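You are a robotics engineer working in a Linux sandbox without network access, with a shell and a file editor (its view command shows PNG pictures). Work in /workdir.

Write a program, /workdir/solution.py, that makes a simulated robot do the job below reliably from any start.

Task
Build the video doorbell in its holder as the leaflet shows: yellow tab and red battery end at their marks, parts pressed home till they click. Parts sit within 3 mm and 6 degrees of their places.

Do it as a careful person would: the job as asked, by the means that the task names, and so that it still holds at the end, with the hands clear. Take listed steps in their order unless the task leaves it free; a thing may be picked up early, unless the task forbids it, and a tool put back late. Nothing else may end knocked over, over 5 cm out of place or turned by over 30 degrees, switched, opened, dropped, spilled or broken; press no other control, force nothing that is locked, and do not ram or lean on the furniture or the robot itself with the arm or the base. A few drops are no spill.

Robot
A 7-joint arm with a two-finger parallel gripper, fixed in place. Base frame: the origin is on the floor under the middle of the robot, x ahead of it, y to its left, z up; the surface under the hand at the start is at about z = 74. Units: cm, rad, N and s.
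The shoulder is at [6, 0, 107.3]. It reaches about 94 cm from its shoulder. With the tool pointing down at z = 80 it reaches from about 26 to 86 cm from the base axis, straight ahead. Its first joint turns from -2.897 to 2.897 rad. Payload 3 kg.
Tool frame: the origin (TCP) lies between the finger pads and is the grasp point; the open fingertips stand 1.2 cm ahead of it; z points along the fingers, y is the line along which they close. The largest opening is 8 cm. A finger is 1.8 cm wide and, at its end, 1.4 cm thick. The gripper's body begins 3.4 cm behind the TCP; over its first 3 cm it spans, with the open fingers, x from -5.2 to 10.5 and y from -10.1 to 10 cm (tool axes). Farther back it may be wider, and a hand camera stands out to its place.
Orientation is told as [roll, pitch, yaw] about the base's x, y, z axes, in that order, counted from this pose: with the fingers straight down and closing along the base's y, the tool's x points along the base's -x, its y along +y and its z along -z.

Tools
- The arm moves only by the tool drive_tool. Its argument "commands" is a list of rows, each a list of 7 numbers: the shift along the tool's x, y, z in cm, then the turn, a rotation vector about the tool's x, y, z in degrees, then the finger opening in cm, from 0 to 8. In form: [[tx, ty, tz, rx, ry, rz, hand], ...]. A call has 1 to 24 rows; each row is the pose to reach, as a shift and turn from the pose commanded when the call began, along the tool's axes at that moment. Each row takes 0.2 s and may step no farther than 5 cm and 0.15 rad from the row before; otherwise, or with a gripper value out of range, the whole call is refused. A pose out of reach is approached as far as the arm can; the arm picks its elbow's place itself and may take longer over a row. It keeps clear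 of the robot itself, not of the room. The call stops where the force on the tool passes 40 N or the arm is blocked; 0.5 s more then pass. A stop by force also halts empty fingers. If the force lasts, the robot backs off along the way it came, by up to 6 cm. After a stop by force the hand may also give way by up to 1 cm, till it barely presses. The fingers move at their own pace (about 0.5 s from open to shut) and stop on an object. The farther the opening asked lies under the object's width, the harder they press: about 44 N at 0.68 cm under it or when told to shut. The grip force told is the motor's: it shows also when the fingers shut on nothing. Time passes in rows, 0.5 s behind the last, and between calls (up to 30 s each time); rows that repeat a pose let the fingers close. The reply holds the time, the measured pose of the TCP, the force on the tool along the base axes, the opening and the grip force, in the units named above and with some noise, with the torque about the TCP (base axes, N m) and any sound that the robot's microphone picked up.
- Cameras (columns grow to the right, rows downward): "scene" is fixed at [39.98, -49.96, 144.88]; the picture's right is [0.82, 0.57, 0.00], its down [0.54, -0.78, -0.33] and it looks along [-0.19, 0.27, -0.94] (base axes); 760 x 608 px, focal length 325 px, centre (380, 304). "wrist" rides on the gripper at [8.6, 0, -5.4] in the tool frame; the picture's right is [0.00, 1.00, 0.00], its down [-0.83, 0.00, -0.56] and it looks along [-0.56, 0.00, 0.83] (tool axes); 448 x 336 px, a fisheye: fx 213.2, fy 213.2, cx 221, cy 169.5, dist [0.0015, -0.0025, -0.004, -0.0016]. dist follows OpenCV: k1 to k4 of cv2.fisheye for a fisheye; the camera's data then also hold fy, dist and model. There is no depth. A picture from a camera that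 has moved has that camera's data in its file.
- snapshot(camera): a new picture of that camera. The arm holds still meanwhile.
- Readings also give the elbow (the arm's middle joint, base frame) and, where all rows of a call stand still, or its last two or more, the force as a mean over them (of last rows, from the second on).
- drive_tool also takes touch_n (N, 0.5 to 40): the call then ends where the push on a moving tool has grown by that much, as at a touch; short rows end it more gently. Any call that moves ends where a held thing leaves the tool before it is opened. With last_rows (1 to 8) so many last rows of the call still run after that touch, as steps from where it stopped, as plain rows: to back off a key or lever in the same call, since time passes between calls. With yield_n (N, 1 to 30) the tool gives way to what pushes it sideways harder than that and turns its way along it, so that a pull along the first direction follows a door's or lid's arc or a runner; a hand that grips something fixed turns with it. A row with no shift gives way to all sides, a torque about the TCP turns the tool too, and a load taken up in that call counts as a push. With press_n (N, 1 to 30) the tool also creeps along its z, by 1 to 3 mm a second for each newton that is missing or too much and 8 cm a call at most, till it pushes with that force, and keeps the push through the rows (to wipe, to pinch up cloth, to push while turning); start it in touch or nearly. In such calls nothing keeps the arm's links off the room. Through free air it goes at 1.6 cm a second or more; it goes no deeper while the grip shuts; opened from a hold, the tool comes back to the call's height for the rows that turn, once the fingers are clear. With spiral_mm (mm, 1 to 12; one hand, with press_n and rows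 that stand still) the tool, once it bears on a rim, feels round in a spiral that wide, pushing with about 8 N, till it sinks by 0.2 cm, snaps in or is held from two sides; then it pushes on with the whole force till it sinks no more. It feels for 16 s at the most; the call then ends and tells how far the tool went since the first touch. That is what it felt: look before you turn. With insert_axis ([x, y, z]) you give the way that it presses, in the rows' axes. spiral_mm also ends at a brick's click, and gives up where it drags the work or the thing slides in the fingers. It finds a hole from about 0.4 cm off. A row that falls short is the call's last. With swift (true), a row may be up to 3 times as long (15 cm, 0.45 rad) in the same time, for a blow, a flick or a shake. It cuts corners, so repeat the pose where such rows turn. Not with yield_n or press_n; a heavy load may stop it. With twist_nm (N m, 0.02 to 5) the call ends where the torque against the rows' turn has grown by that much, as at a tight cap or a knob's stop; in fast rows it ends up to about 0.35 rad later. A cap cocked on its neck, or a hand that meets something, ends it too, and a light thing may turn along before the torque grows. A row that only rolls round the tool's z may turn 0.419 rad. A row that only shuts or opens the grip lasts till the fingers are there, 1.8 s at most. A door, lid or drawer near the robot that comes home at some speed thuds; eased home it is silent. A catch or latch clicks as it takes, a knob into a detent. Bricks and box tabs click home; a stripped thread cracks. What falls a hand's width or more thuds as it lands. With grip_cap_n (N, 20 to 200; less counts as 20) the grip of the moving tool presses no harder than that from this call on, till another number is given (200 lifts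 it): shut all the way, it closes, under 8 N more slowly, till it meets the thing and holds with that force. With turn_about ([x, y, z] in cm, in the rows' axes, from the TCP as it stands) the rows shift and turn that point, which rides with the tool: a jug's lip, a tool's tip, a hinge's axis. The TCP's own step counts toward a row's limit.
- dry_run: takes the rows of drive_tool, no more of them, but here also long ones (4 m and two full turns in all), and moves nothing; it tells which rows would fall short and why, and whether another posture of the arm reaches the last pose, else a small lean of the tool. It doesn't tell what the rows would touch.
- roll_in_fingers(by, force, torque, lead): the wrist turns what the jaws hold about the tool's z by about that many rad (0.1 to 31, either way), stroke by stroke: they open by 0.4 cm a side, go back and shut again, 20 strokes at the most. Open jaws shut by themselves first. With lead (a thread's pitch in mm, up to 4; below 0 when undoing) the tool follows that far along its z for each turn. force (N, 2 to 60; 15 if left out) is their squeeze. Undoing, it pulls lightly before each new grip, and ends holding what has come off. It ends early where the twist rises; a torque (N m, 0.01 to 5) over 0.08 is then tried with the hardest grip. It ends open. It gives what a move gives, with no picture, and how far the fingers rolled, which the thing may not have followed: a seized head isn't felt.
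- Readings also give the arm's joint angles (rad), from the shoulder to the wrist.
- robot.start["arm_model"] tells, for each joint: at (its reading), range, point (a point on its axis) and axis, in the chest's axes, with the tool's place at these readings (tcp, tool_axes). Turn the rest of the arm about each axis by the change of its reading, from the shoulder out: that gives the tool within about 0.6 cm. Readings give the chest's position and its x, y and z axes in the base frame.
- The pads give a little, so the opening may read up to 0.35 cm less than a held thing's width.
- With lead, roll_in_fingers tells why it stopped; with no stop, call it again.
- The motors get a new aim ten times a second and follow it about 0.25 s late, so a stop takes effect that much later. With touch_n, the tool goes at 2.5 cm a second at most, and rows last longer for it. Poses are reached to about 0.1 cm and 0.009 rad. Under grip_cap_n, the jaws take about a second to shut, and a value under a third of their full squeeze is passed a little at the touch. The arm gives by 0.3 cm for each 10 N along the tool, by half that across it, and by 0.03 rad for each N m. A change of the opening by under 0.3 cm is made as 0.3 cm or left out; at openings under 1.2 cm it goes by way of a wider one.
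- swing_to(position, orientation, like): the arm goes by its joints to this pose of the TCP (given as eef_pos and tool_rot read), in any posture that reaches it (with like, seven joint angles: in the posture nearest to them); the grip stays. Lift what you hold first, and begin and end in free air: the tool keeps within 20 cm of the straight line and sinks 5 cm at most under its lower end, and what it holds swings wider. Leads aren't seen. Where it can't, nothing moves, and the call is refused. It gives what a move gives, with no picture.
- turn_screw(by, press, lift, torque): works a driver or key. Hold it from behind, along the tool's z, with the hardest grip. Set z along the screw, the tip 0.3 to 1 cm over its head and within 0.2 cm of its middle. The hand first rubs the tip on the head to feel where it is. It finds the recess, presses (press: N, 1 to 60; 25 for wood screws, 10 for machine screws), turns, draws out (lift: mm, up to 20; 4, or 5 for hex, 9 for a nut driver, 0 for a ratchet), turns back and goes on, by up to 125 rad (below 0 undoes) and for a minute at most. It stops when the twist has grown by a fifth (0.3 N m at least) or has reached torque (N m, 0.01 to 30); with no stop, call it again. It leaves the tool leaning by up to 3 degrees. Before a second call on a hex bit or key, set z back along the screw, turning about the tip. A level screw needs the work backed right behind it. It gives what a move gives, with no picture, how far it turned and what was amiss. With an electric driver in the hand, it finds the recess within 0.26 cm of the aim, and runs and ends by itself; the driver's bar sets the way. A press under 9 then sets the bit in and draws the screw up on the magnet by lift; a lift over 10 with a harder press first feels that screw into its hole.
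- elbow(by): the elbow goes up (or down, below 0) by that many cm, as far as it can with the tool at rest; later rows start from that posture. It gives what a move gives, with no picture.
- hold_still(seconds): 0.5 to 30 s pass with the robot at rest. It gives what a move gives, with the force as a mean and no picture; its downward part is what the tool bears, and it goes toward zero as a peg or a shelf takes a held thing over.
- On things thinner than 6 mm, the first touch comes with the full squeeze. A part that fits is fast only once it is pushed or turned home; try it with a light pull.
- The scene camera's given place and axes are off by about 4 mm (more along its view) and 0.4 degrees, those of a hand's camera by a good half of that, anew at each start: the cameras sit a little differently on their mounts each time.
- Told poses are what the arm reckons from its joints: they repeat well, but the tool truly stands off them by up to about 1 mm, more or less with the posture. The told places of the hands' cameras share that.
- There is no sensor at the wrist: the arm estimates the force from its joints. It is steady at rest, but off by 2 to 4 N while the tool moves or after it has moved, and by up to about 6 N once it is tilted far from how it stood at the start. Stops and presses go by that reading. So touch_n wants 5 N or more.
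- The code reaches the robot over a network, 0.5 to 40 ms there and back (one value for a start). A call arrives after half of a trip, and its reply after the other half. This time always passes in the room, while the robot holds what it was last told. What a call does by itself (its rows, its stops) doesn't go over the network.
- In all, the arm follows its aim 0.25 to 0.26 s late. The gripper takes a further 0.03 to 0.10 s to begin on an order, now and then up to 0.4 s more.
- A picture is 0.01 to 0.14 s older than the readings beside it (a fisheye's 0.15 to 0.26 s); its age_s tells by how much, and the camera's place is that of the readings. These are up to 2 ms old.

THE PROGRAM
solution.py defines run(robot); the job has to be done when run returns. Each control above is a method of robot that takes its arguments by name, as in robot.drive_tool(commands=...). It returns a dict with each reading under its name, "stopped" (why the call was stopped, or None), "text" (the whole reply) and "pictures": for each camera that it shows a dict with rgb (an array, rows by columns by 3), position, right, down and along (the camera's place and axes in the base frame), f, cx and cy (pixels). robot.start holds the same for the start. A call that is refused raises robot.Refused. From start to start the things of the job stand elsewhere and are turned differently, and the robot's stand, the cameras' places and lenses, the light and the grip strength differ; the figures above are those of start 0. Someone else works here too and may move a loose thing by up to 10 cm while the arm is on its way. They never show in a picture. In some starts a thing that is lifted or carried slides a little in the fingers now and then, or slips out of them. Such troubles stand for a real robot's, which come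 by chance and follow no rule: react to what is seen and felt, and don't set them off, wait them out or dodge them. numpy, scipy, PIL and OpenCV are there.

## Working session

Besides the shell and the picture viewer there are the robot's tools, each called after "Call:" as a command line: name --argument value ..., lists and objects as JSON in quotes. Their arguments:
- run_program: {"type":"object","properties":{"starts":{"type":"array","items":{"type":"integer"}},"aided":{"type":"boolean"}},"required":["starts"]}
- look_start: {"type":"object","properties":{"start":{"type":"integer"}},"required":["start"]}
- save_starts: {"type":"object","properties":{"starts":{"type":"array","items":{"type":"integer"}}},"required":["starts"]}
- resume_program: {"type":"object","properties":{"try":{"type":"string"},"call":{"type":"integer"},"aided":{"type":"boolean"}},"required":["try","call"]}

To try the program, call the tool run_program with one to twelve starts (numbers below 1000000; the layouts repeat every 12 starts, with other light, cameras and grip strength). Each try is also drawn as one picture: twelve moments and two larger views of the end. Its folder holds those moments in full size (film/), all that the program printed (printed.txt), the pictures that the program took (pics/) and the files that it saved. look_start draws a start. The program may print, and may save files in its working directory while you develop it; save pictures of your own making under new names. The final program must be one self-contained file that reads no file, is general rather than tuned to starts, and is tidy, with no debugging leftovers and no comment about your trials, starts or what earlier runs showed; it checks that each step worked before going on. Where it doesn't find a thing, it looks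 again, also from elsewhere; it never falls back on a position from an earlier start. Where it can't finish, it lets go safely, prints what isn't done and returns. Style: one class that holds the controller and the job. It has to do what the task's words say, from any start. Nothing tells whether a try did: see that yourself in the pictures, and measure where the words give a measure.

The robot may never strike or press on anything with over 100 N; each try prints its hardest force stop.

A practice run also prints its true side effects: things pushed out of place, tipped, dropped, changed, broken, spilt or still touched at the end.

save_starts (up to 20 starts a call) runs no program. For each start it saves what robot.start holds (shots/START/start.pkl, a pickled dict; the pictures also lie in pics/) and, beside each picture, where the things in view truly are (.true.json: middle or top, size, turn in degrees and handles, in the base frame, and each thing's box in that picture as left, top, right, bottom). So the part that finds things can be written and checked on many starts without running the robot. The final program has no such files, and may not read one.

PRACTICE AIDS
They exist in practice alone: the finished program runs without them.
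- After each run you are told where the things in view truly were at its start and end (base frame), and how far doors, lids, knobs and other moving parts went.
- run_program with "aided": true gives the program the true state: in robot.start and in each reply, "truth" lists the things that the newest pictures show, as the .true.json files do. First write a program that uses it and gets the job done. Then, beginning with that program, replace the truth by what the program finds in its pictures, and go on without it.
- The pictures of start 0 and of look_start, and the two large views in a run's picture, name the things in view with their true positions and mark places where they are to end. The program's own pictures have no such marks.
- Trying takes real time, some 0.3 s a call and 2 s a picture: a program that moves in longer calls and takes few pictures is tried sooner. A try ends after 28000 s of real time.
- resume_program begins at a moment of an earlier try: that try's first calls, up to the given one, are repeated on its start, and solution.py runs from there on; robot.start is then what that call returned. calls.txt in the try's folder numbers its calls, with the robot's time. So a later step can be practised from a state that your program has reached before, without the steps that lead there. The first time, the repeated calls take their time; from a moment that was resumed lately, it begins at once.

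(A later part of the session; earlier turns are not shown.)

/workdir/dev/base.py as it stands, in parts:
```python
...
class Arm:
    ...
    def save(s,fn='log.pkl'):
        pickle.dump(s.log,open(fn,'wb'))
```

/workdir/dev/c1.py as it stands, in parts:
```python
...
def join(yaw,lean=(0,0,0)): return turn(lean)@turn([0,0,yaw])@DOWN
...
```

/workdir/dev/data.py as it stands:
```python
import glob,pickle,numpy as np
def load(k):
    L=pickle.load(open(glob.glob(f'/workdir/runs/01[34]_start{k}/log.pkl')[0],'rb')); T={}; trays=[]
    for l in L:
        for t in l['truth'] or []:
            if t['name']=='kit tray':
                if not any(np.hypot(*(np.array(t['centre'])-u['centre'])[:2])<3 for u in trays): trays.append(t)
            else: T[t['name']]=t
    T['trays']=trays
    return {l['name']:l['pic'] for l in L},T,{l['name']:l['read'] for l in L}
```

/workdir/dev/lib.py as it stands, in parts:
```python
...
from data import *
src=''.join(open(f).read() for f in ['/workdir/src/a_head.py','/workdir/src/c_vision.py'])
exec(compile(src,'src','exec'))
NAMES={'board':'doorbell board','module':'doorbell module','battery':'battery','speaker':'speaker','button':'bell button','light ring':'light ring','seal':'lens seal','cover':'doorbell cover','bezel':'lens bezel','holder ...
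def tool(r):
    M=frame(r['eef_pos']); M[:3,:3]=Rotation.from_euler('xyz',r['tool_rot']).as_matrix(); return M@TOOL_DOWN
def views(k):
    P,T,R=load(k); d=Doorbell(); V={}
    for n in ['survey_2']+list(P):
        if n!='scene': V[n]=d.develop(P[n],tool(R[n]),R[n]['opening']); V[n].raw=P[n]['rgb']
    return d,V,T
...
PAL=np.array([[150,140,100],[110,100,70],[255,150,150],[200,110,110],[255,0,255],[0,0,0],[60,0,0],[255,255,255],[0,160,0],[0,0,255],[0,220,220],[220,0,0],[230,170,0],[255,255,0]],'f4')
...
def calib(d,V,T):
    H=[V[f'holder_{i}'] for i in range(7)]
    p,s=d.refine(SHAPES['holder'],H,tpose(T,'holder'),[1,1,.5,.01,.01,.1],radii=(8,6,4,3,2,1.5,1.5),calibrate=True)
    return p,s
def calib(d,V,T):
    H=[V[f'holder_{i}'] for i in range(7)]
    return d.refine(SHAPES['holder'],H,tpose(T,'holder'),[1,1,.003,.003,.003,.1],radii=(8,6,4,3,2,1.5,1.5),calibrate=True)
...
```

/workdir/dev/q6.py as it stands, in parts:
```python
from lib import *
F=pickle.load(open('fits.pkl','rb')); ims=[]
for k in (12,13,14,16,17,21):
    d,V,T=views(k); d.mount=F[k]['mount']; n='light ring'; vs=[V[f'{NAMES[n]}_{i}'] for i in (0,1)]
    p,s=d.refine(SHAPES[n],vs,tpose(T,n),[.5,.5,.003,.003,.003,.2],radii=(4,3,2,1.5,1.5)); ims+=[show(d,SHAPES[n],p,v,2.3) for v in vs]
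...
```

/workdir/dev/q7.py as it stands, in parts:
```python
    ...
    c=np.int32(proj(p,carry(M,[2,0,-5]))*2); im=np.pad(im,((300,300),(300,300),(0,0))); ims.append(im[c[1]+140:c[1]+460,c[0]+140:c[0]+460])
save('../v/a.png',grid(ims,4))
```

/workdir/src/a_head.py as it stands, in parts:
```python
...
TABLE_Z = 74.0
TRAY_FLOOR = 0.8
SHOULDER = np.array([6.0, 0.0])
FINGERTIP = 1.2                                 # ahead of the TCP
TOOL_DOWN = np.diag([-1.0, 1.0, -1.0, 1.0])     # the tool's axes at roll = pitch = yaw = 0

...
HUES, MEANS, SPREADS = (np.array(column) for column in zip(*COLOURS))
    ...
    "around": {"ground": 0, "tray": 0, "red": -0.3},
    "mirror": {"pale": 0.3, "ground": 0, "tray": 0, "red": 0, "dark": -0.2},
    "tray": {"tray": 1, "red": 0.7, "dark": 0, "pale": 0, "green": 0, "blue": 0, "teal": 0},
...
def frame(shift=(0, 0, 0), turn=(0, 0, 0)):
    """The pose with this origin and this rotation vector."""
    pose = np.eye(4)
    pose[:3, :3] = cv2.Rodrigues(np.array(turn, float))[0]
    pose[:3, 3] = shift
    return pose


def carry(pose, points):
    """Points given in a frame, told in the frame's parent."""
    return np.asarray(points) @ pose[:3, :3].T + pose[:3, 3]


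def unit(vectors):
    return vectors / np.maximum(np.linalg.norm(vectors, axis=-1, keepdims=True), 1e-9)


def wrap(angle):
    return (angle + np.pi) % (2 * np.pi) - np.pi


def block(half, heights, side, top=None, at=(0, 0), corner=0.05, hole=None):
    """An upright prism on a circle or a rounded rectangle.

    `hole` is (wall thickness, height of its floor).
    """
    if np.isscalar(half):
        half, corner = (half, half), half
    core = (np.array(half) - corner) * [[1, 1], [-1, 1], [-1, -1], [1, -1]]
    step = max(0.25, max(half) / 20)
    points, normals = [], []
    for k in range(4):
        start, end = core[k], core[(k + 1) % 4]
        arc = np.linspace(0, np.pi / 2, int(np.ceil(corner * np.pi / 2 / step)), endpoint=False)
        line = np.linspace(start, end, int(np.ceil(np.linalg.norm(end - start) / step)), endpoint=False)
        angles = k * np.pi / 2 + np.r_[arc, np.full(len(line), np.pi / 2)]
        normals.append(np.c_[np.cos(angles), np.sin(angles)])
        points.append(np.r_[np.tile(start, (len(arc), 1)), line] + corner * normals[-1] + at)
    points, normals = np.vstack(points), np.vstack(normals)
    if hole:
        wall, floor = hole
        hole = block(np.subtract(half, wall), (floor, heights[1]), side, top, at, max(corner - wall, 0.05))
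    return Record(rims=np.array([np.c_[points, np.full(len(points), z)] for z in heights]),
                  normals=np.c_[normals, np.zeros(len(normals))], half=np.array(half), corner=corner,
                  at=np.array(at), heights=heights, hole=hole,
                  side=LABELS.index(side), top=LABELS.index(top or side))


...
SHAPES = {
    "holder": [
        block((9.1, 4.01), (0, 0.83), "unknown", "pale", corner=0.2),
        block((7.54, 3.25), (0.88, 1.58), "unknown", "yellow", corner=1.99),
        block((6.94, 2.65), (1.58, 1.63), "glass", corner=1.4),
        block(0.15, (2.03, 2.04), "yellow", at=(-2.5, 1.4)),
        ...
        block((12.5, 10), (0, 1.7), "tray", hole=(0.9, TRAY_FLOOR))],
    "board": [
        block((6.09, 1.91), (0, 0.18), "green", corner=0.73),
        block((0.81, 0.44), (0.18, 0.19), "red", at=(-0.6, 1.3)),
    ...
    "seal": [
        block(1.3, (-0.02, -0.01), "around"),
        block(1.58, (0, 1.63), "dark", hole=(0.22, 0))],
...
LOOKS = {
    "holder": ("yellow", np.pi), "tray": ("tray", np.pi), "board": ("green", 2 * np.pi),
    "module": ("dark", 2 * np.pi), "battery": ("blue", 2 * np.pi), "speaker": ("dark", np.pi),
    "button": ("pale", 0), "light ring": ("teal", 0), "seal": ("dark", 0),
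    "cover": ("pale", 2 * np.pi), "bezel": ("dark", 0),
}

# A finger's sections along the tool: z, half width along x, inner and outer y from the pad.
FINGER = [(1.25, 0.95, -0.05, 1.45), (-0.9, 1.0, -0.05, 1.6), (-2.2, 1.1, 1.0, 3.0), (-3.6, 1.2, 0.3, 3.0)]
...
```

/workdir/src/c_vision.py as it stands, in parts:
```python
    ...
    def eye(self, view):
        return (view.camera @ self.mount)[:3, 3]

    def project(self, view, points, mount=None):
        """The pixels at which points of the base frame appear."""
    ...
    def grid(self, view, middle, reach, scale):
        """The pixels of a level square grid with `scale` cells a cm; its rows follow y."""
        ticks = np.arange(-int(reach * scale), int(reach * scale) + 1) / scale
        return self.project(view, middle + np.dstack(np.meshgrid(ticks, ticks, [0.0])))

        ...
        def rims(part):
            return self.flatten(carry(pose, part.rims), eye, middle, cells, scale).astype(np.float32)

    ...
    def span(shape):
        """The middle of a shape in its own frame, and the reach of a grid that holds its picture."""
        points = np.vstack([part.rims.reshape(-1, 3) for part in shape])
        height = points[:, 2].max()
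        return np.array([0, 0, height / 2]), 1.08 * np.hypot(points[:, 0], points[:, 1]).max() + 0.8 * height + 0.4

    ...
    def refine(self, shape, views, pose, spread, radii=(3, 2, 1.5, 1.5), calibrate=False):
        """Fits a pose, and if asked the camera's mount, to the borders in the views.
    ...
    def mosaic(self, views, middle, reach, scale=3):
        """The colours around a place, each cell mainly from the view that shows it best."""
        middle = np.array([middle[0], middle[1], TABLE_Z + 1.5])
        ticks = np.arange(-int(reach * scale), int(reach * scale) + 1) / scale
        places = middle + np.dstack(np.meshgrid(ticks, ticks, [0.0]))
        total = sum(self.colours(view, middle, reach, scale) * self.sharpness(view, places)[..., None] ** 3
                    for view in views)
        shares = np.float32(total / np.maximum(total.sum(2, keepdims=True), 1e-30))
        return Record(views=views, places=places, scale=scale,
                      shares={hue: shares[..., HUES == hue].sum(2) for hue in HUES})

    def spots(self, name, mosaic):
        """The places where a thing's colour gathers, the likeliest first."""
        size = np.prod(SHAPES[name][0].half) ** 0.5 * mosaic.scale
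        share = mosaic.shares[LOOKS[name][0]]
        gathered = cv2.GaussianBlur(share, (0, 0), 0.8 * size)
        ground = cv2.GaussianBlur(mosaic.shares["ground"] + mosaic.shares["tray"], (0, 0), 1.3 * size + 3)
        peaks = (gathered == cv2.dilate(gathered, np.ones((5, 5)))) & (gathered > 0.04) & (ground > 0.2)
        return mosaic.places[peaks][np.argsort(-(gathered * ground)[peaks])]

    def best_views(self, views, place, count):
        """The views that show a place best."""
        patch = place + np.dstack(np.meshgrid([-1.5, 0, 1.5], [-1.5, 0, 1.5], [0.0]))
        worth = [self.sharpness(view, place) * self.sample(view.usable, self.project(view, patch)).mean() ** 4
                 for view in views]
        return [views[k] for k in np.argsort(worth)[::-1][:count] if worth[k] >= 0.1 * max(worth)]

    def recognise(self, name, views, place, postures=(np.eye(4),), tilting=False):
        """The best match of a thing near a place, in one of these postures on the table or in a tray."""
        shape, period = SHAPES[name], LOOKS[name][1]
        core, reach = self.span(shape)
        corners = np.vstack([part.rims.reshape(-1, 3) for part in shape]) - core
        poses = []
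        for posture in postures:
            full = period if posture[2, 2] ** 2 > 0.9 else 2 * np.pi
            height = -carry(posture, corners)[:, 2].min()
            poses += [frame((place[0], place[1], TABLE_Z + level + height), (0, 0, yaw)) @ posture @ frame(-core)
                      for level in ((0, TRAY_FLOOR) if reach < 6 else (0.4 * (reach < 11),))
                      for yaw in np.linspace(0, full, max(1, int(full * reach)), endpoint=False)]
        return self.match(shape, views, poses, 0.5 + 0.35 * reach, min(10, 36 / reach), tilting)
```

View /workdir/v/a.png

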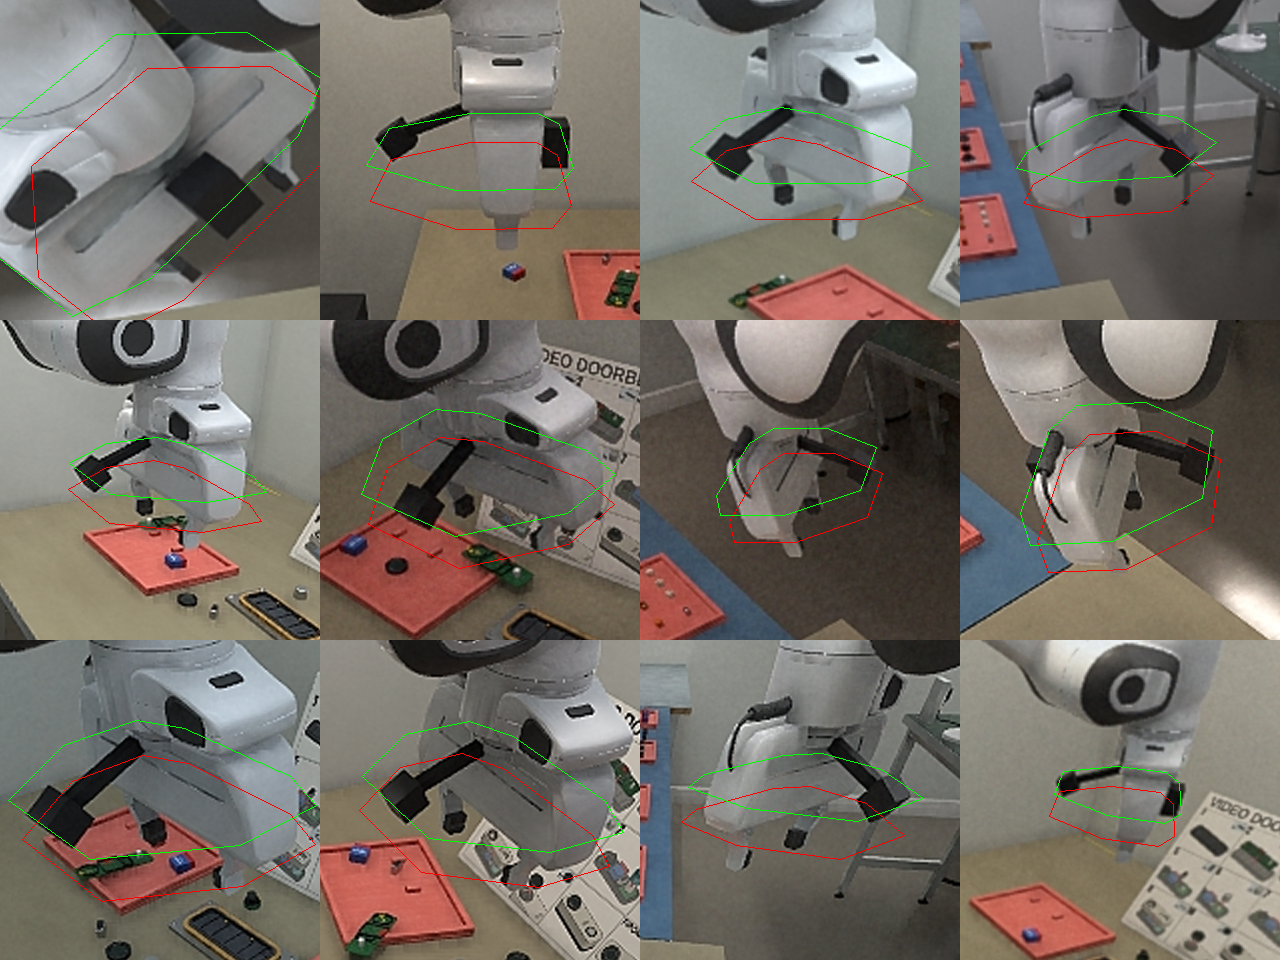

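```bash
cd /workdir/src; python - <<'E'
p='a_head.py'; s=open(p).read()
s=s.replace('''SHOULDER = np.array([6.0, 0.0])
FINGERTIP = 1.2                                 # ahead of the TCP
''','''SHOULDER = np.array([6.0, 0.0, 107.3])
FINGERTIP = 1.2                                 # ahead of the TCP
CARRY_HEIGHT = 5.4                              # over the table, clear of all that lies on it
UP = np.array([0.0, 0.0, 1.0])
''')
s=s.replace('''def block(half,''','''def heading(angle):
    return np.array([np.cos(angle), np.sin(angle), 0.0])


def azimuth(place):
    return np.arctan2(place[1] - SHOULDER[1], place[0] - SHOULDER[0])


def tilt(pose):
    """The angle between a frame's z and the vertical."""
    return np.arccos(np.clip(pose[2, 2], -1, 1))


def tool_pose(place, yaw, lean=(0, 0, 0)):
    """The tool pointing down, turned about the vertical and then leant by a level rotation vector."""
    return frame(place, lean) @ frame(turn=yaw * UP) @ TOOL_DOWN


def lattice(*ranges, step):
    """Points that fill a box."""
    ticks = [np.linspace(low, high, int(np.ceil((high - low) / step)) + 1) for low, high in ranges]
    return np.stack(np.meshgrid(*ticks), axis=-1).reshape(-1, 3)


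def block(half,''')
s=s.replace('''    "board": [
''','''    "leaflet foot": [
        block((21, 1), (-0.01, 0), "around", at=(0, -1)),
        block((21, 2.5), (0, 0.01), "print", at=(0, 2.5)),
        block((24, 3), (0.01, 0.02), "unknown", at=(0, 8))],
    "leaflet": [
        block((21.5, 15.5), (-10, 0), "print", at=(0, 15.5))],
    "board": [
''')
a=s.index("# A finger's sections")
s=s[:a]+'''LEAFLET_SLOPE = np.radians(60)


def grip(across, width, at, depth):
    """A hold on a part: the closing direction (None for any), the width met, and a point between
    the pads that the fingertips pass by `depth`."""
    return Record(across=across, width=width, at=np.array(at, float), depth=depth)


def step_of_leaflet(seat, rim, clicks, *grips):
    """A part's seat in the holder's frame, the height at which it lands if it misses the way in,
    and its grips; only the first leaves room for the fingers in the doorbell."""
    return Record(seat=np.array(seat, float), rim=rim, clicks=clicks, grips=grips)


X, Y = 0.0, np.pi / 2
PARTS = {
    "board": step_of_leaflet((0, 0, 1.5), 2.1, False, grip(Y, 3.6, (-0.6, 0, 0.5), 0.25),
                             *(grip(Y, 3.7, (x, 0, 0.25), 0.25) for x in (-4.2, -2, 1.5, 4))),
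    "module": step_of_leaflet((-4.2, 0, 1.7), 2.1, True, grip(X, 1.35, (0, 0, 1.65), 0.3),
                              grip(Y, 2.1, (0, 0, 1.65), 0.3), grip(None, 2.5, (0, 0, 0.6), 0.35)),
    "battery": step_of_leaflet((-0.58, 0.02, 1.7), 2.2, True, grip(Y, 3.15, (0, 0, 1.2), 0.4),
                               grip(X, 2.85, (0, 0, 1.2), 0.4)),
    "speaker": step_of_leaflet((1.92, -0.3, 1.7), 2.3, False, grip(Y, 2.2, (0.2, 0, 1.15), 0.35),
                               grip(X, 1.1, (0, 0, 1.15), 0.35)),
    "button": step_of_leaflet((4.2, 0, 2.4), 2.85, True, grip(None, 2.05, (0, 0, 1.25), 0.45)),
    "light ring": step_of_leaflet((4.2, 0, 1.7), 4.3, False, grip(None, 2.8, (0, 0, 1.6), 0.4)),
    "seal": step_of_leaflet((-4.2, 0, 2.1), 2.7, False, grip(None, 0.35, (0, 1.4, 1.35), 0.3)),
    "cover": step_of_leaflet((0, 0, 1.7), 2.1, True, grip(Y, 4.95, (0, 0, 1.6), 0.6),
                             *(grip(Y, 4.95, (x, 0, 1.6), 0.6) for x in (-4, -2, 2, 4))),
    "bezel": step_of_leaflet((-4.2, 0, 3.85), 4.15, True, grip(None, 3.25, (0, 0, 0.8), 0.3)),
}

# A finger's sections along the tool: z, half width along x, inner and outer y from the pad.
FINGER = [(1.25, 0.95, -0.05, 1.45), (-0.9, 1.0, -0.05, 1.6), (-2.2, 1.1, 1.0, 3.0), (-3.6, 1.2, 0.3, 3.0)]
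FINGER_POINTS = np.vstack([lattice((-0.9, 0.9), (0, 1.4), (0, FINGERTIP), step=0.62),
                           lattice((-1, 1), (0.5, 2.6), (-2.4, -1.4), step=1.1)])
# The hand, the camera, the box opposite it and the flange.
BODY_POINTS = np.vstack([lattice((-2.6, 2.6), (-10.1, 10.1), (-6, -3.4), step=2.6),
                         lattice((6.6, 10.6), (-2, 2), (-6.4, -4.4), step=2),
                         lattice((-5.3, -5.3), (-2.5, 2.5), (-9, -5), step=2.5),
                         lattice((-3, 3), (-10.1, 10.1), (-10, -10), step=7),
                         lattice((-7, 7), (-7, 7), (-12, -12), step=7)])


class Doorbell:
    """Drives the arm, finds the things in its pictures and fits the parts one by one."""

    def __init__(self, robot):
        self.robot = robot
        self.reading = robot.start
        self.tool = self.measured()             # the pose last commanded
        self.hand = 8.0                         # the opening last commanded
        self.clicked = False
        self.cast = None                        # the table's hue in this light
        self.mount = np.eye(4)                  # how the camera truly sits in its told place
        self.poses = {}
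        self.trays = []
        self.snags = []                         # unseen things that a fingertip met
        self.loose = list(PARTS)
        self.held = None
'''
open(p,'w').write(s)
E
cat > b_motion.py <<'E'

    # ------------------------------------------------------------------ moving

    def measured(self):
        turn = Rotation.from_euler("xyz", self.reading["tool_rot"]).as_rotvec()
        return frame(self.reading["eef_pos"], turn) @ TOOL_DOWN

    @staticmethod
    def yaw_and_lean(pose):
        """The inverse of tool_pose, with the yaw that the last joint reaches without passing its stop."""
        axis = np.cross(-UP, pose[:3, 2])
        lean = unit(axis) * np.arctan2(np.linalg.norm(axis), -pose[2, 2])
        level = frame(turn=-lean) @ pose @ TOOL_DOWN
        middle = azimuth(pose[:3, 3]) + np.pi / 4
        return middle + wrap(np.arctan2(level[1, 0], level[0, 0]) - middle), lean

    def line(self, start, end, step):
        """Poses from one to another, at most `step` cm and one row's turn apart."""
        (yaw0, lean0), (yaw1, lean1) = self.yaw_and_lean(start), self.yaw_and_lean(end)
        shift, turn = end[:3, 3] - start[:3, 3], abs(yaw1 - yaw0) + np.linalg.norm(lean1 - lean0)
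        count = int(np.ceil(max(1, np.linalg.norm(shift) / step, turn / 0.14)))
        return [tool_pose(start[:3, 3] + t * shift, yaw0 + t * (yaw1 - yaw0), lean0 + t * (lean1 - lean0))
                for t in np.arange(1, count + 1) / count]

    def drive(self, poses, **options):
        """Runs through poses and tells whether the last was reached. Raises if a held part is lost."""
        for first in range(0, len(poses), 24):
            rows = np.linalg.inv(self.tool) @ poses[first:first + 24]
            turns = Rotation.from_matrix(rows[:, :3, :3]).as_rotvec(degrees=True)
            self.reading = self.robot.drive_tool(
                commands=np.c_[rows[:, :3, 3], turns, np.full(len(rows), self.hand)].tolist(), **options)
            self.tool = self.tool @ rows[-1]
            self.clicked |= any(word in str(self.reading.get("heard")) for word in ("snap", "click"))
            stopped = bool(self.reading["stopped"]) or any(key.startswith("out of reach") for key in self.reading)
            if stopped:
                break
        error = np.linalg.inv(self.tool) @ self.measured()
        share = 1.0 if stopped or np.linalg.norm(error[:3, 3]) > 0.12 else 0.5
        self.tool = self.tool @ frame(share * error[:3, 3], share * Rotation.from_matrix(error[:3, :3]).as_rotvec())
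        if self.held and self.reading["opening"] < 0.4 * self.held.width:
            name, self.held = self.held.name, None
            self.poses[name] = frame((*self.tool[:2, 3], TABLE_Z))
            raise RuntimeError(f"the {name} slipped out of the fingers")
        return not stopped

    def move(self, goal, step=3.0, **options):
        return self.drive(self.line(self.tool, goal, step) + [goal] * 2, **options)

    def stay(self, rows, **options):
        return self.drive([self.tool] * rows, **options)

    def rise(self, distance, step=2.0):
        self.move(frame(distance * UP) @ self.tool, step)

    def settle(self, goal):
        """Closes in on a nearby pose till the arm's own reckoning agrees with it."""
        for _ in range(4):
            error = np.linalg.inv(goal) @ self.measured()
            if np.linalg.norm(error[:2, 3]) < 0.03 and Rotation.from_matrix(error[:3, :3]).magnitude() < 0.004:
                break
            self.move(goal)

    def travel(self, goal):
        """Goes to a pose over the things on the table, drawing back on the way where the leaflet is near."""
        inward = -heading(azimuth(self.poses.get("holder", goal)[:3, 3]))
        room = min(1.0, self.clearance([self.tool]), self.clearance([goal])) - 0.1
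        routes = []
        for detour in (0, 4, 8, 14):
            aside = frame(detour * (inward + 0.3 * UP))
            corners = [self.tool, aside @ self.tool, aside @ goal, goal] if detour else [self.tool, goal]
            routes.append([pose for start, end in zip(corners, corners[1:])
                           for pose in self.line(start, end, 3.0 if self.held else 4.6)])
            if self.clearance(routes[-1]) >= room:
                break
        if not self.drive(max(routes, key=self.clearance) + [goal] * 2):
            raise RuntimeError("the arm was stopped on its way")

    # ------------------------------------------------------------------ room for the hand

    @staticmethod
    def distance(shape, points):
        """How far points, given in a shape's frame, are from it; below 0 inside."""
        def outline(part):
            off = np.abs(points[..., :2] - part.at) - part.half + part.corner
            return np.linalg.norm(np.maximum(off, 0), axis=-1) + np.minimum(off.max(-1), 0) - part.corner

        distances = []
        for part in shape:
            across = np.maximum(outline(part), -outline(part.hole)) if part.hole else outline(part)
            above = np.maximum(part.heights[0] - points[..., 2], points[..., 2] - part.heights[1])
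            distances.append(np.hypot(np.maximum(across, 0), np.maximum(above, 0))
                             + np.minimum(np.maximum(across, above), 0))
        return np.min(distances, axis=0)

    def room_at(self, points, ignoring=None):
        """The distance from each point to the nearest thing on the table."""
        things = [(SHAPES[name], pose) for name, pose in self.poses.items() if name != ignoring]
        things += [(SHAPES["tray"], pose) for pose in self.trays] + [(SHAPES["snag"], pose) for pose in self.snags]
        return np.min([np.full(points.shape[:-1], np.inf)]
                      + [self.distance(shape, carry(np.linalg.inv(pose), points)) for shape, pose in things], axis=0)

    def clearance(self, poses, opening=None, ignoring=None):
        """The least room that the hand and what it holds have in these poses; the body counts as larger."""
        opening = self.reading["opening"] if opening is None else opening
        finger = FINGER_POINTS + [0, opening / 2, 0]
        near = [finger, finger * [1, -1, 1]]
        if self.held:
            near.append(carry(self.held.pose, self.corners(self.held.name)[::5]))
        own = np.vstack([BODY_POINTS, *near])
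        points = np.array([carry(pose, own) for pose in poses])
        room = np.minimum(self.room_at(points, ignoring), points[..., 2] - TABLE_Z)
        room[:, :len(BODY_POINTS)] -= 0.5
        return min(room.min(), min(self.wrist(pose)[2] for pose in poses) - TABLE_Z - 10)

    @staticmethod
    def corners(name):
        return np.vstack([part.rims.reshape(-1, 3) for part in SHAPES[name]])

    @staticmethod
    def wrist(pose):
        """The place where the forearm ends."""
        flange = carry(pose, (0, 0, -21))
        outward = flange - SHOULDER
        return flange - 8.8 * unit(outward - pose[:3, 2] * (outward @ pose[:3, 2]))

    def strain(self, pose):
        """0 for a pose that the arm takes with ease, 1 and more for one that it cannot take."""
        stretch = np.linalg.norm(self.wrist(pose) - SHOULDER)
        twist = abs(self.yaw_and_lean(pose)[0] - azimuth(pose[:3, 3]) - np.pi / 4)
        return max(0, (stretch - 69.5) / 1.7, (twist - 2.3) / 0.4)
E
python - <<'E'
p='a_head.py'; s=open(p).read()
s=s.replace('''    "board": [
''','''    "snag": [
        block((0.9, 0.7), (-0.5, 0), "unknown")],
    "board": [
''',1)
open(p,'w').write(s)
p='c_vision.py'; s=open(p).read()
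a=s.index('    def recognise(')
s=s[:a]+'''    def without(self, views, names):
        """The same views with these things blanked out."""
        copies = []
        for view in views:
            usable = view.usable.copy()
            for name in set(names) & set(self.poses):
                for part in SHAPES[name]:
                    for rim in np.linspace(*part.rims, 4):
                        pixels = np.int32(self.project(view, carry(self.poses[name], rim)))
                        cv2.fillPoly(usable, [pixels], 0)
                        cv2.polylines(usable, [pixels], True, 0, 4)
            copies.append(Record(**{**vars(view), "usable": usable}))
        return copies

    def recognise(self, name, views, place, posture=(0, 0, 0), tilting=False):
        """The best match of a thing near a place, lying in a posture on the table or in a tray."""
        shape, posture = SHAPES[name], frame(turn=posture)
        core, reach = self.span(shape)
        full = LOOKS[name][1] if abs(posture[2, 2]) > 0.99 else 2 * np.pi
        height = -carry(posture, self.corners(name) - core)[:, 2].min()
        poses = [frame((place[0], place[1], TABLE_Z + level + height), yaw * UP) @ posture @ frame(-core)
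                 for level in ((0, TRAY_FLOOR) if reach < 6 else (TRAY_FLOOR * (reach < 11),))
                 for yaw in np.linspace(0, full, max(1, int(full * reach)), endpoint=False)]
        return self.match(shape, views, poses, 0.5 + 0.35 * reach, min(10, 36 / reach), tilting)

    def middle(self, name, pose=None):
        return carry(self.poses[name] if pose is None else pose, self.span(SHAPES[name])[0])

    def matches(self, name, mosaic, count):
        """A thing's matches at the likeliest spots of a mosaic, the best first."""
        found = [self.recognise(name, self.best_views(mosaic.views, place, 2), place)
                 for place in self.spots(name, mosaic)[:count]]
        return sorted(found, key=lambda match: -match.agreement)

    def note_furniture(self, views):
        """Notes where the trays and the leaflet stand around the holder."""
        holder = self.poses["holder"]
        self.trays = []
        for match in self.matches("tray", self.mosaic(views, holder[:3, 3], 55, 2), 4):
            if match.agreement > 0.4 and all(np.linalg.norm((match.pose - tray)[:3, 3]) > 15 for tray in self.trays):
                self.trays.append(self.refine(SHAPES["tray"], self.best_views(views, match.pose[:3, 3], 3),
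                                              match.pose, (1, 1, 0.01, 0.001, 0.001, 0.1), (4, 3, 2, 1.5))[0])
        if holder[:3, 1] @ (holder[:3, 3] - SHOULDER) < 0:
            holder = holder @ frame(turn=np.pi * UP)
        foot = holder @ frame((0, 18, 0))
        match = self.match(SHAPES["leaflet foot"], self.best_views(views, foot[:3, 3], 3),
                           [foot @ frame(turn=yaw * UP) for yaw in np.arange(-0.4, 0.41, 0.03)], 18, 2)
        if match.agreement > 0.2:
            self.poses["leaflet"] = match.pose @ frame(turn=(LEAFLET_SLOPE, 0, 0))

    def note_parts(self, views, middle, reach):
        """Notes the loose parts around a place, each at the spot that suits it best, and returns their names."""
        noted = []
        for group in (["board", "cover"], [name for name in PARTS if name not in ("board", "cover")]):
            group = [name for name in group if name in self.loose]
            known = [name for name in self.poses if name not in self.loose or name in noted]
            mosaic = self.mosaic(self.without(views, known), middle, reach)
            finds = [(match.agreement, name, match.pose) for name in group
                     for match in self.matches(name, mosaic, 6 if reach > 20 else 3)]
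            for agreement, name, pose in sorted(finds, key=lambda find: -find[0]):
                taken = any(np.linalg.norm(self.middle(other) - self.middle(name, pose)) < 2 for other in noted)
                if agreement > 0.15 and name not in noted and not taken:
                    noted.append(name)
                    self.poses[name] = pose
        return noted
'''
open(p,'w').write(s)
E
cd ../dev; python - <<'E'
p='lib.py'; s=open(p).read()
s=s.replace("['/workdir/src/a_head.py','/workdir/src/c_vision.py']","sorted(glob.glob('/workdir/src/[a-e]_*.py'))")
s=s.replace("d=Doorbell(); V={}","d=Doorbell(Record(start=R['survey_0'])); V={}")
open(p,'w').write(s)
E
cat > t2.py <<'E'
from lib import *
for k in map(int,sys.argv[1:]):
    d,V,T=views(k); hp,_=calib(d,V,T); t=time.time(); d.poses['holder']=hp
    S=[V[f'survey_{i}'] for i in range(10)]; d.note_furniture(S); t1=time.time()
    L=T['leaflet']; q=d.poses.get('leaflet'); y=np.radians(L['yaw']); foot=np.array(L['centre'])-9.65*heading(y+np.pi/2)
    print(k,'leaf',None if q is None else np.round(carry(frame(turn=-y*UP),q[:3,3]-foot)[:2],1),round(np.degrees(np.arctan2(q[1,0],q[0,0]))-L['yaw']),'trays',[round(min(np.hypot(*(p[:2,3]-t['centre'][:2])) for t in T['trays']),1) for p in d.trays],end=' ')
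    N=d.note_parts(S,hp[:3,3],55)
    print({n:round(np.hypot(*(d.middle(n)-T[NAMES[n]]['centre'])[:2]),1) if n in N else None for n in PARTS if n not in N or np.hypot(*(d.middle(n)-T[NAMES[n]]['centre'])[:2])>.8},f'{t1-t:.1f} {time.time()-t1:.1f}s')
E
python t2.py 12 13 14 15 16 17 18 19 20 21 22 23 2>&1 | sed 's/np.float64//g'
```

```text
12 leaf [0.6 0.3] 1 trays [(0.1), (0.1), (59.3)] {'button': (38.9), 'seal': None, 'cover': (51.3), 'bezel': (72.6)} 0.7 3.7s
13 leaf [-0.1  0.6] -1 trays [(0.2), (0.1)] {'seal': None} 0.6 2.9s
14 leaf [-0.2  0.7] -1 trays [(0.1), (0.1)] {'seal': None} 0.6 3.6s
15 leaf [0.3 0.7] 0 trays [(0.1), (0.2), (59.7)] {'speaker': None} 0.7 3.5s
16 leaf [-0.2  0.7] 0 trays [(0.1), (0.0)] {'board': (0.9), 'seal': None, 'bezel': (41.0)} 0.6 3.6s
17 leaf [0.4 0.7] -1 trays [(0.2), (0.2)] {'module': (31.4), 'speaker': None, 'seal': None} 0.5 3.2s
18 leaf [0.  0.6] 1 trays [(0.1), (0.2), (63.7)] {'cover': (75.2), 'bezel': (41.0)} 0.7 3.7s
19 leaf [-0.1  0.9] 0 trays [(0.3), (0.2), (57.9)] {'cover': (78.3), 'bezel': (54.5)} 0.7 3.6s
20 leaf [0.3 0.7] 0 trays [(0.2), (0.2)] {} 0.6 3.2s
21 leaf [ 2.9 -0.1] -1 trays [(0.2), (0.2)] {'button': (35.2)} 0.6 3.0s
22 leaf [-0.4  1. ] 0 trays [(0.1), (0.1), (60.9)] {'module': (60.5), 'speaker': None, 'seal': None} 0.7 3.5s
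23 leaf [0.6 0.6] 0 trays [(0.2), (0.2), (63.4)] {'seal': None, 'cover': (44.3), 'bezel': (22.5)} 0.6 3.7s
```

```bash
cd /workdir/dev; cat > q8.py <<'E'
from lib import *
F=pickle.load(open('fits.pkl','rb')); N=['module','speaker','seal','bezel','button','light ring']; R={}
for k in range(12,24):
    d,V,T=views(k); d.mount=F[k]['mount']; S=[V[f'survey_{i}'] for i in range(10)]
    for n in N[:5]:
        c=np.array(T[NAMES[n]]['centre'])
        for kind,vs in (('survey',d.best_views(S,c,2)),('close',[V[f'{NAMES[n]}_{i}'] for i in (0,1)])):
            for o in N:
                m=d.recognise(o,vs,c); p,s=d.refine(SHAPES[o],vs,m.pose,[.5,.5,.05,.003,.003,.2],radii=(3,2,1.5))
                R.setdefault((kind,n),[]).append((m.agreement,s,m.area))
for (kind,n),r in sorted(R.items()):
    r=np.array(r).reshape(12,len(N),3); i=N.index(n)
    print(f'{kind:6s} {n:8s}',' '.join(f'{o[:4]} {r[:,j,0].mean():5.2f}/{r[:,j,1].mean():4.2f}' for j,o in enumerate(N)),'| min own %.2f margin agr %.2f both %.2f'%(r[:,i,0].min(),*[(x[:,i]-np.delete(x,i,1).max(1)).min() for x in (r[...,0],r[...,0]+r[...,1])]))
E
python q8.py
```

```text
close  bezel    modu  0.13/0.47 spea -0.46/0.38 seal -0.18/0.45 beze  0.62/0.68 butt -1.06/0.45 ligh  0.01/0.37 | min own 0.57 margin agr 0.43 both 0.54
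close  button   modu -0.62/0.41 spea -0.15/0.28 seal -0.98/0.33 beze -0.52/0.33 butt  0.82/0.88 ligh -0.32/0.28 | min own 0.60 margin agr 0.81 both 1.09
close  module   modu  0.57/0.80 spea -0.54/0.38 seal -0.72/0.34 beze  0.10/0.47 butt -1.02/0.46 ligh -0.27/0.36 | min own 0.51 margin agr 0.41 both 0.64
close  seal     modu -0.28/0.38 spea -0.19/0.41 seal  0.48/0.82 beze  0.13/0.54 butt -0.96/0.29 ligh -0.18/0.47 | min own 0.34 margin agr 0.26 both 0.51
close  speaker  modu -0.43/0.42 spea  0.43/0.88 seal -0.68/0.37 beze -0.53/0.44 butt -0.39/0.43 ligh -0.36/0.30 | min own 0.17 margin agr 0.24 both 0.86
survey bezel    modu  0.21/0.50 spea -0.39/0.45 seal -0.45/0.58 beze  0.52/0.81 butt -0.99/0.53 ligh  0.00/0.46 | min own 0.43 margin agr 0.13 both 0.42
survey button   modu -0.60/0.44 spea -0.15/0.39 seal -0.99/0.35 beze -0.51/0.31 butt  0.75/0.95 ligh -0.31/0.31 | min own 0.47 margin agr 0.75 both 1.04
survey module   modu  0.37/0.76 spea -0.49/0.46 seal -0.68/0.40 beze -0.05/0.53 butt -0.97/0.54 ligh -0.31/0.37 | min own 0.16 margin agr 0.25 both 0.34
survey seal     modu -0.31/0.39 spea -0.28/0.54 seal  0.04/0.89 beze -0.09/0.64 butt -0.95/0.39 ligh -0.27/0.61 | min own -0.26 margin agr 0.03 both 0.24
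survey speaker  modu -0.47/0.49 spea  0.25/0.81 seal -0.73/0.40 beze -0.56/0.48 butt -0.38/0.53 ligh -0.37/0.37 | min own -0.06 margin agr 0.15 both 0.60
```

```bash
cd /workdir/src; python - <<'E'
p='a_head.py'; s=open(p).read()
s=s.replace('''    "mirror": {''','''    "shade": {"ground": 0.5, "tray": 0.5, "red": 0, "dark": -0.3},
    "mirror": {''')
s=s.replace('''block(1.3, (-0.02, -0.01), "around")''','''block(1.3, (-0.02, -0.01), "shade")''')
s=s.replace('''"around", at=(0, -1)),
        block((21, 2.5), (0, 0.01), "print", at=(0, 2.5)),
        block((24, 3), (0.01, 0.02), "unknown", at=(0, 8))],''','''"around", at=(0, -0.4)),
        block((21, 2.5), (0, 0.01), "print", at=(0, 3.1)),
        block((24, 3), (0.01, 0.02), "unknown", at=(0, 8.6))],''')
open(p,'w').write(s)
p='c_vision.py'; s=open(p).read()
s=s.replace('''        return Record(views=views, places=places, scale=scale,
                      shares={hue: shares[..., HUES == hue].sum(2) for hue in HUES})
''','''        shares = {hue: shares[..., HUES == hue].sum(2) for hue in HUES}
        bare = cv2.erode(np.uint8(shares["ground"] + shares["tray"] + shares["blend"] > 0.5), np.ones((3, 3)))
        table = np.zeros_like(bare)
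        if bare.any():
            outline = max(cv2.findContours(bare, cv2.RETR_EXTERNAL, cv2.CHAIN_APPROX_SIMPLE)[0], key=cv2.contourArea)
            cv2.fillConvexPoly(table, cv2.convexHull(outline), 1)
        table = cv2.erode(table, np.ones((2 * scale + 1, 2 * scale + 1))) > 0
        return Record(views=views, places=places, scale=scale, shares=shares, table=table)
''')
s=s.replace("(gathered > 0.04) & (ground > 0.2)","(gathered > 0.04) & mosaic.table")
a=s.index("    def matches("); b=s.index("    def note_furniture")
s=s[:a]+'''    def sightings(self, name, mosaic, count):
        """A thing's level fits at the likeliest spots of a mosaic, the best first, with scores of up to 2."""
        found = []
        for place in self.spots(name, mosaic)[:count]:
            views = self.best_views(mosaic.views, place, 2)
            match = self.recognise(name, views, place)
            if match.agreement > -0.3:
                pose, support = self.refine(SHAPES[name], views, match.pose, (1, 1, 0.3, 0.003, 0.003, 0.1), (4, 2, 1.5))
                found.append(Record(name=name, pose=pose, score=match.agreement + support))
        return sorted(found, key=lambda sighting: -sighting.score)

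'''+s[b:]
a=s.index("        for match in self.matches(\"tray\""); b=s.index("        if holder[:3, 1]")
s=s[:a]+'''        for tray in self.sightings("tray", self.mosaic(views, holder[:3, 3], 55, 2), 4):
            if tray.score > 1 and all(np.linalg.norm((tray.pose - other)[:3, 3]) > 15 for other in self.trays):
                self.trays.append(tray.pose)
'''+s[b:]
a=s.index("            finds = [(match")
s=s[:a]+'''            found = [sighting for name in group for sighting in self.sightings(name, mosaic, 6 if reach > 20 else 3)]
            for sighting in sorted(found, key=lambda sighting: -sighting.score):
                name, place = sighting.name, self.middle(sighting.name, sighting.pose)
                if (sighting.score > 0.7 and name not in noted
                        and all(np.linalg.norm(self.middle(other) - place) > 2 for other in noted)):
                    noted.append(name)
                    self.poses[name] = sighting.pose
        return noted
'''
open(p,'w').write(s)
E
cd ../dev; cat > t2.py <<'E'
from lib import *
for k in map(int,sys.argv[1:]):
    d,V,T=views(k); hp,_=calib(d,V,T); t=time.time(); d.poses['holder']=hp
    S=[V[f'survey_{i}'] for i in range(10)]; d.note_furniture(S); t1=time.time()
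    L=T['leaflet']; q=d.poses.get('leaflet'); y=np.radians(L['yaw']); foot=np.array(L['centre'])-9.65*heading(y+np.pi/2)
    print(k,'leaf',None if q is None else np.round(carry(frame(turn=-y*UP),q[:3,3]-foot)[:2],1),round(np.degrees(np.arctan2(q[1,0],q[0,0]))-L['yaw']),'trays',[round(min(np.hypot(*(p[:2,3]-t['centre'][:2])) for t in T['trays']),1) for p in d.trays],end=' ')
    log=[]; f=d.sightings
    def g(*a): r=f(*a); log.extend(r); return r
    d.sightings=g
    N=d.note_parts(S,hp[:3,3],55); err=lambda n,p=None:np.hypot(*(d.middle(n,p)-T[NAMES[n]]['centre'])[:2])
    print({n:round(err(n),1) if n in N else None for n in PARTS if n not in N or err(n)>.8},f'{t1-t:.1f} {time.time()-t1:.1f}s')
    print('    ',' '.join('%s %.1f/%.1f'%(n[:4],max([s.score for s in log if s.name==n and err(n,s.pose)<1.5]+[0]),max([s.score for s in log if s.name==n and err(n,s.pose)>=1.5]+[0])) for n in PARTS))
E
python t2.py 12 13 14 15 16 17 18 19 20 21 22 23 2>&1 | sed 's/np.float64//g'
```

```text
12 leaf [ 0.5 -0.4] 1 trays [(0.1), (0.0)] {} 0.5 3.9s
     boar 1.4/0.0 modu 1.1/0.9 batt 1.5/0.0 spea 1.2/0.0 butt 1.5/1.2 ligh 1.2/0.3 seal 1.2/0.4 cove 1.6/0.4 beze 1.4/1.2
13 leaf [-0.1  0.1] -1 trays [(0.2), (0.1)] {} 0.5 3.1s
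     boar 1.3/0.0 modu 0.8/0.6 batt 1.3/0.0 spea 1.1/0.2 butt 1.9/1.0 ligh 1.2/0.5 seal 1.2/0.0 cove 1.6/0.8 beze 1.4/0.5
14 leaf [-0.2  0.2] -1 trays [(0.1), (0.1)] {} 0.5 3.9s
     boar 1.1/0.0 modu 1.0/0.7 batt 1.5/0.0 spea 0.9/0.0 butt 1.7/0.8 ligh 1.1/0.6 seal 0.8/0.0 cove 1.6/0.7 beze 1.5/0.5
15 leaf [-0.1  0.3] 0 trays [(0.0), (0.2)] {} 0.5 3.5s
     boar 1.3/0.0 modu 1.3/0.7 batt 1.6/0.0 spea 0.7/0.3 butt 1.9/0.4 ligh 1.1/0.5 seal 1.3/0.4 cove 1.6/0.7 beze 1.4/0.8
16 leaf [0.2 0.2] 0 trays [(0.1), (0.1)] {'bezel': (41.0)} 0.5 3.7s
     boar 1.4/0.0 modu 1.0/0.6 batt 1.6/0.0 spea 1.3/0.0 butt 1.8/0.8 ligh 1.2/0.7 seal 0.9/0.0 cove 1.6/0.3 beze 1.2/1.3
17 leaf [-0.2 -0.3] -1 trays [(0.2), (0.1)] {'speaker': None} 0.5 3.1s
     boar 1.2/0.0 modu 1.1/1.0 batt 1.7/0.0 spea 0.0/0.2 butt 1.8/0.9 ligh 1.1/0.7 seal 1.1/0.6 cove 1.6/0.2 beze 1.5/1.1
18 leaf [ 0.1 -0.1] 1 trays [(0.1), (0.1)] {} 0.5 3.7s
     boar 1.4/0.0 modu 1.1/1.0 batt 1.8/0.0 spea 1.0/0.0 butt 1.6/0.5 ligh 1.2/0.5 seal 1.3/0.5 cove 1.6/0.8 beze 1.5/1.1
19 leaf [-0.1  0.2] 0 trays [(0.3), (0.1)] {} 0.5 3.9s
     boar 1.3/0.0 modu 1.3/0.9 batt 1.5/0.0 spea 1.2/0.3 butt 1.9/0.8 ligh 1.3/0.3 seal 1.3/0.4 cove 1.6/0.6 beze 1.4/1.0
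20 leaf [0.8 0.2] 0 trays [(0.2), (0.2)] {} 0.5 3.4s
     boar 1.2/0.0 modu 1.3/0.7 batt 1.7/0.0 spea 1.2/0.0 butt 1.8/1.6 ligh 1.4/0.6 seal 1.3/0.5 cove 1.6/0.6 beze 1.5/1.1
21 leaf [ 2.9 -0.6] -1 trays [(0.2), (0.2)] {'button': (35.2)} 0.5 3.2s
     boar 1.0/0.0 modu 1.3/0.9 batt 1.7/0.0 spea 1.1/0.3 butt 1.4/1.7 ligh 1.3/0.6 seal 1.4/0.5 cove 1.9/0.8 beze 1.5/0.7
22 leaf [0.3 0.3] 0 trays [(0.2), (0.1)] {'speaker': None} 0.5 3.7s
     boar 1.3/0.0 modu 1.2/0.8 batt 1.5/0.0 spea 0.0/0.3 butt 1.8/1.6 ligh 1.3/0.5 seal 1.2/0.3 cove 1.6/0.6 beze 1.5/0.6
23 leaf [-0.2 -0.1] 0 trays [(0.1), (0.2)] {} 0.5 3.7s
     boar 1.4/0.0 modu 1.2/0.9 batt 1.7/0.0 spea 1.0/0.3 butt 1.8/0.6 ligh 0.9/0.4 seal 1.1/0.4 cove 1.6/0.8 beze 1.3/0.8
```

```bash
cd /workdir/dev; cat > q9.py <<'E'
from lib import *
ims=[]
for k in map(int,sys.argv[1:]):
    d,V,T=views(k); hp,_=calib(d,V,T); d.poses['holder']=hp
    S=[V[f'survey_{i}'] for i in range(10)]; d.note_furniture(S)
    log=[]; f=d.sightings; MM=[]
    def g(n,m,c): r=f(n,m,c); log.extend(r); MM.append(m); return r
    d.sightings=g; d.note_parts(S,hp[:3,3],55); M=MM[-1]
    pal={h:PAL[i] for i,h in enumerate(HUES)}; im=sum(M.shares[h][...,None]*pal[h] for h in pal); im=im+(1-sum(M.shares.values()))[...,None]*[90,60,120]; im*=(.5+.5*M.table[...,None])
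    im=cv2.resize(im.astype('u1'),None,fx=2,fy=2,interpolation=cv2.INTER_NEAREST); px=lambda p:tuple(np.int32((np.array(p[:2])-M.places[0,0,:2])*6))
    for s in log:
        if s.score>.9: cv2.putText(im,'%s%.1f'%(s.name[:3],s.score),px(d.middle(s.name,s.pose)+[2,3*(s.name=='module'),0]),0,.45,(255,255,0),1)
    for i,p in enumerate(d.spots('speaker',M)[:12]): cv2.putText(im,str(i),px(p-[4,0,0]),0,.4,(255,0,0),1)
    cv2.circle(im,px(T['speaker']['centre']),12,(0,255,0)); ims.append(im)
save('../v/a.png',grid(ims,2))
E
python q9.py 16 21 17 22
```

```text
(no output)
```

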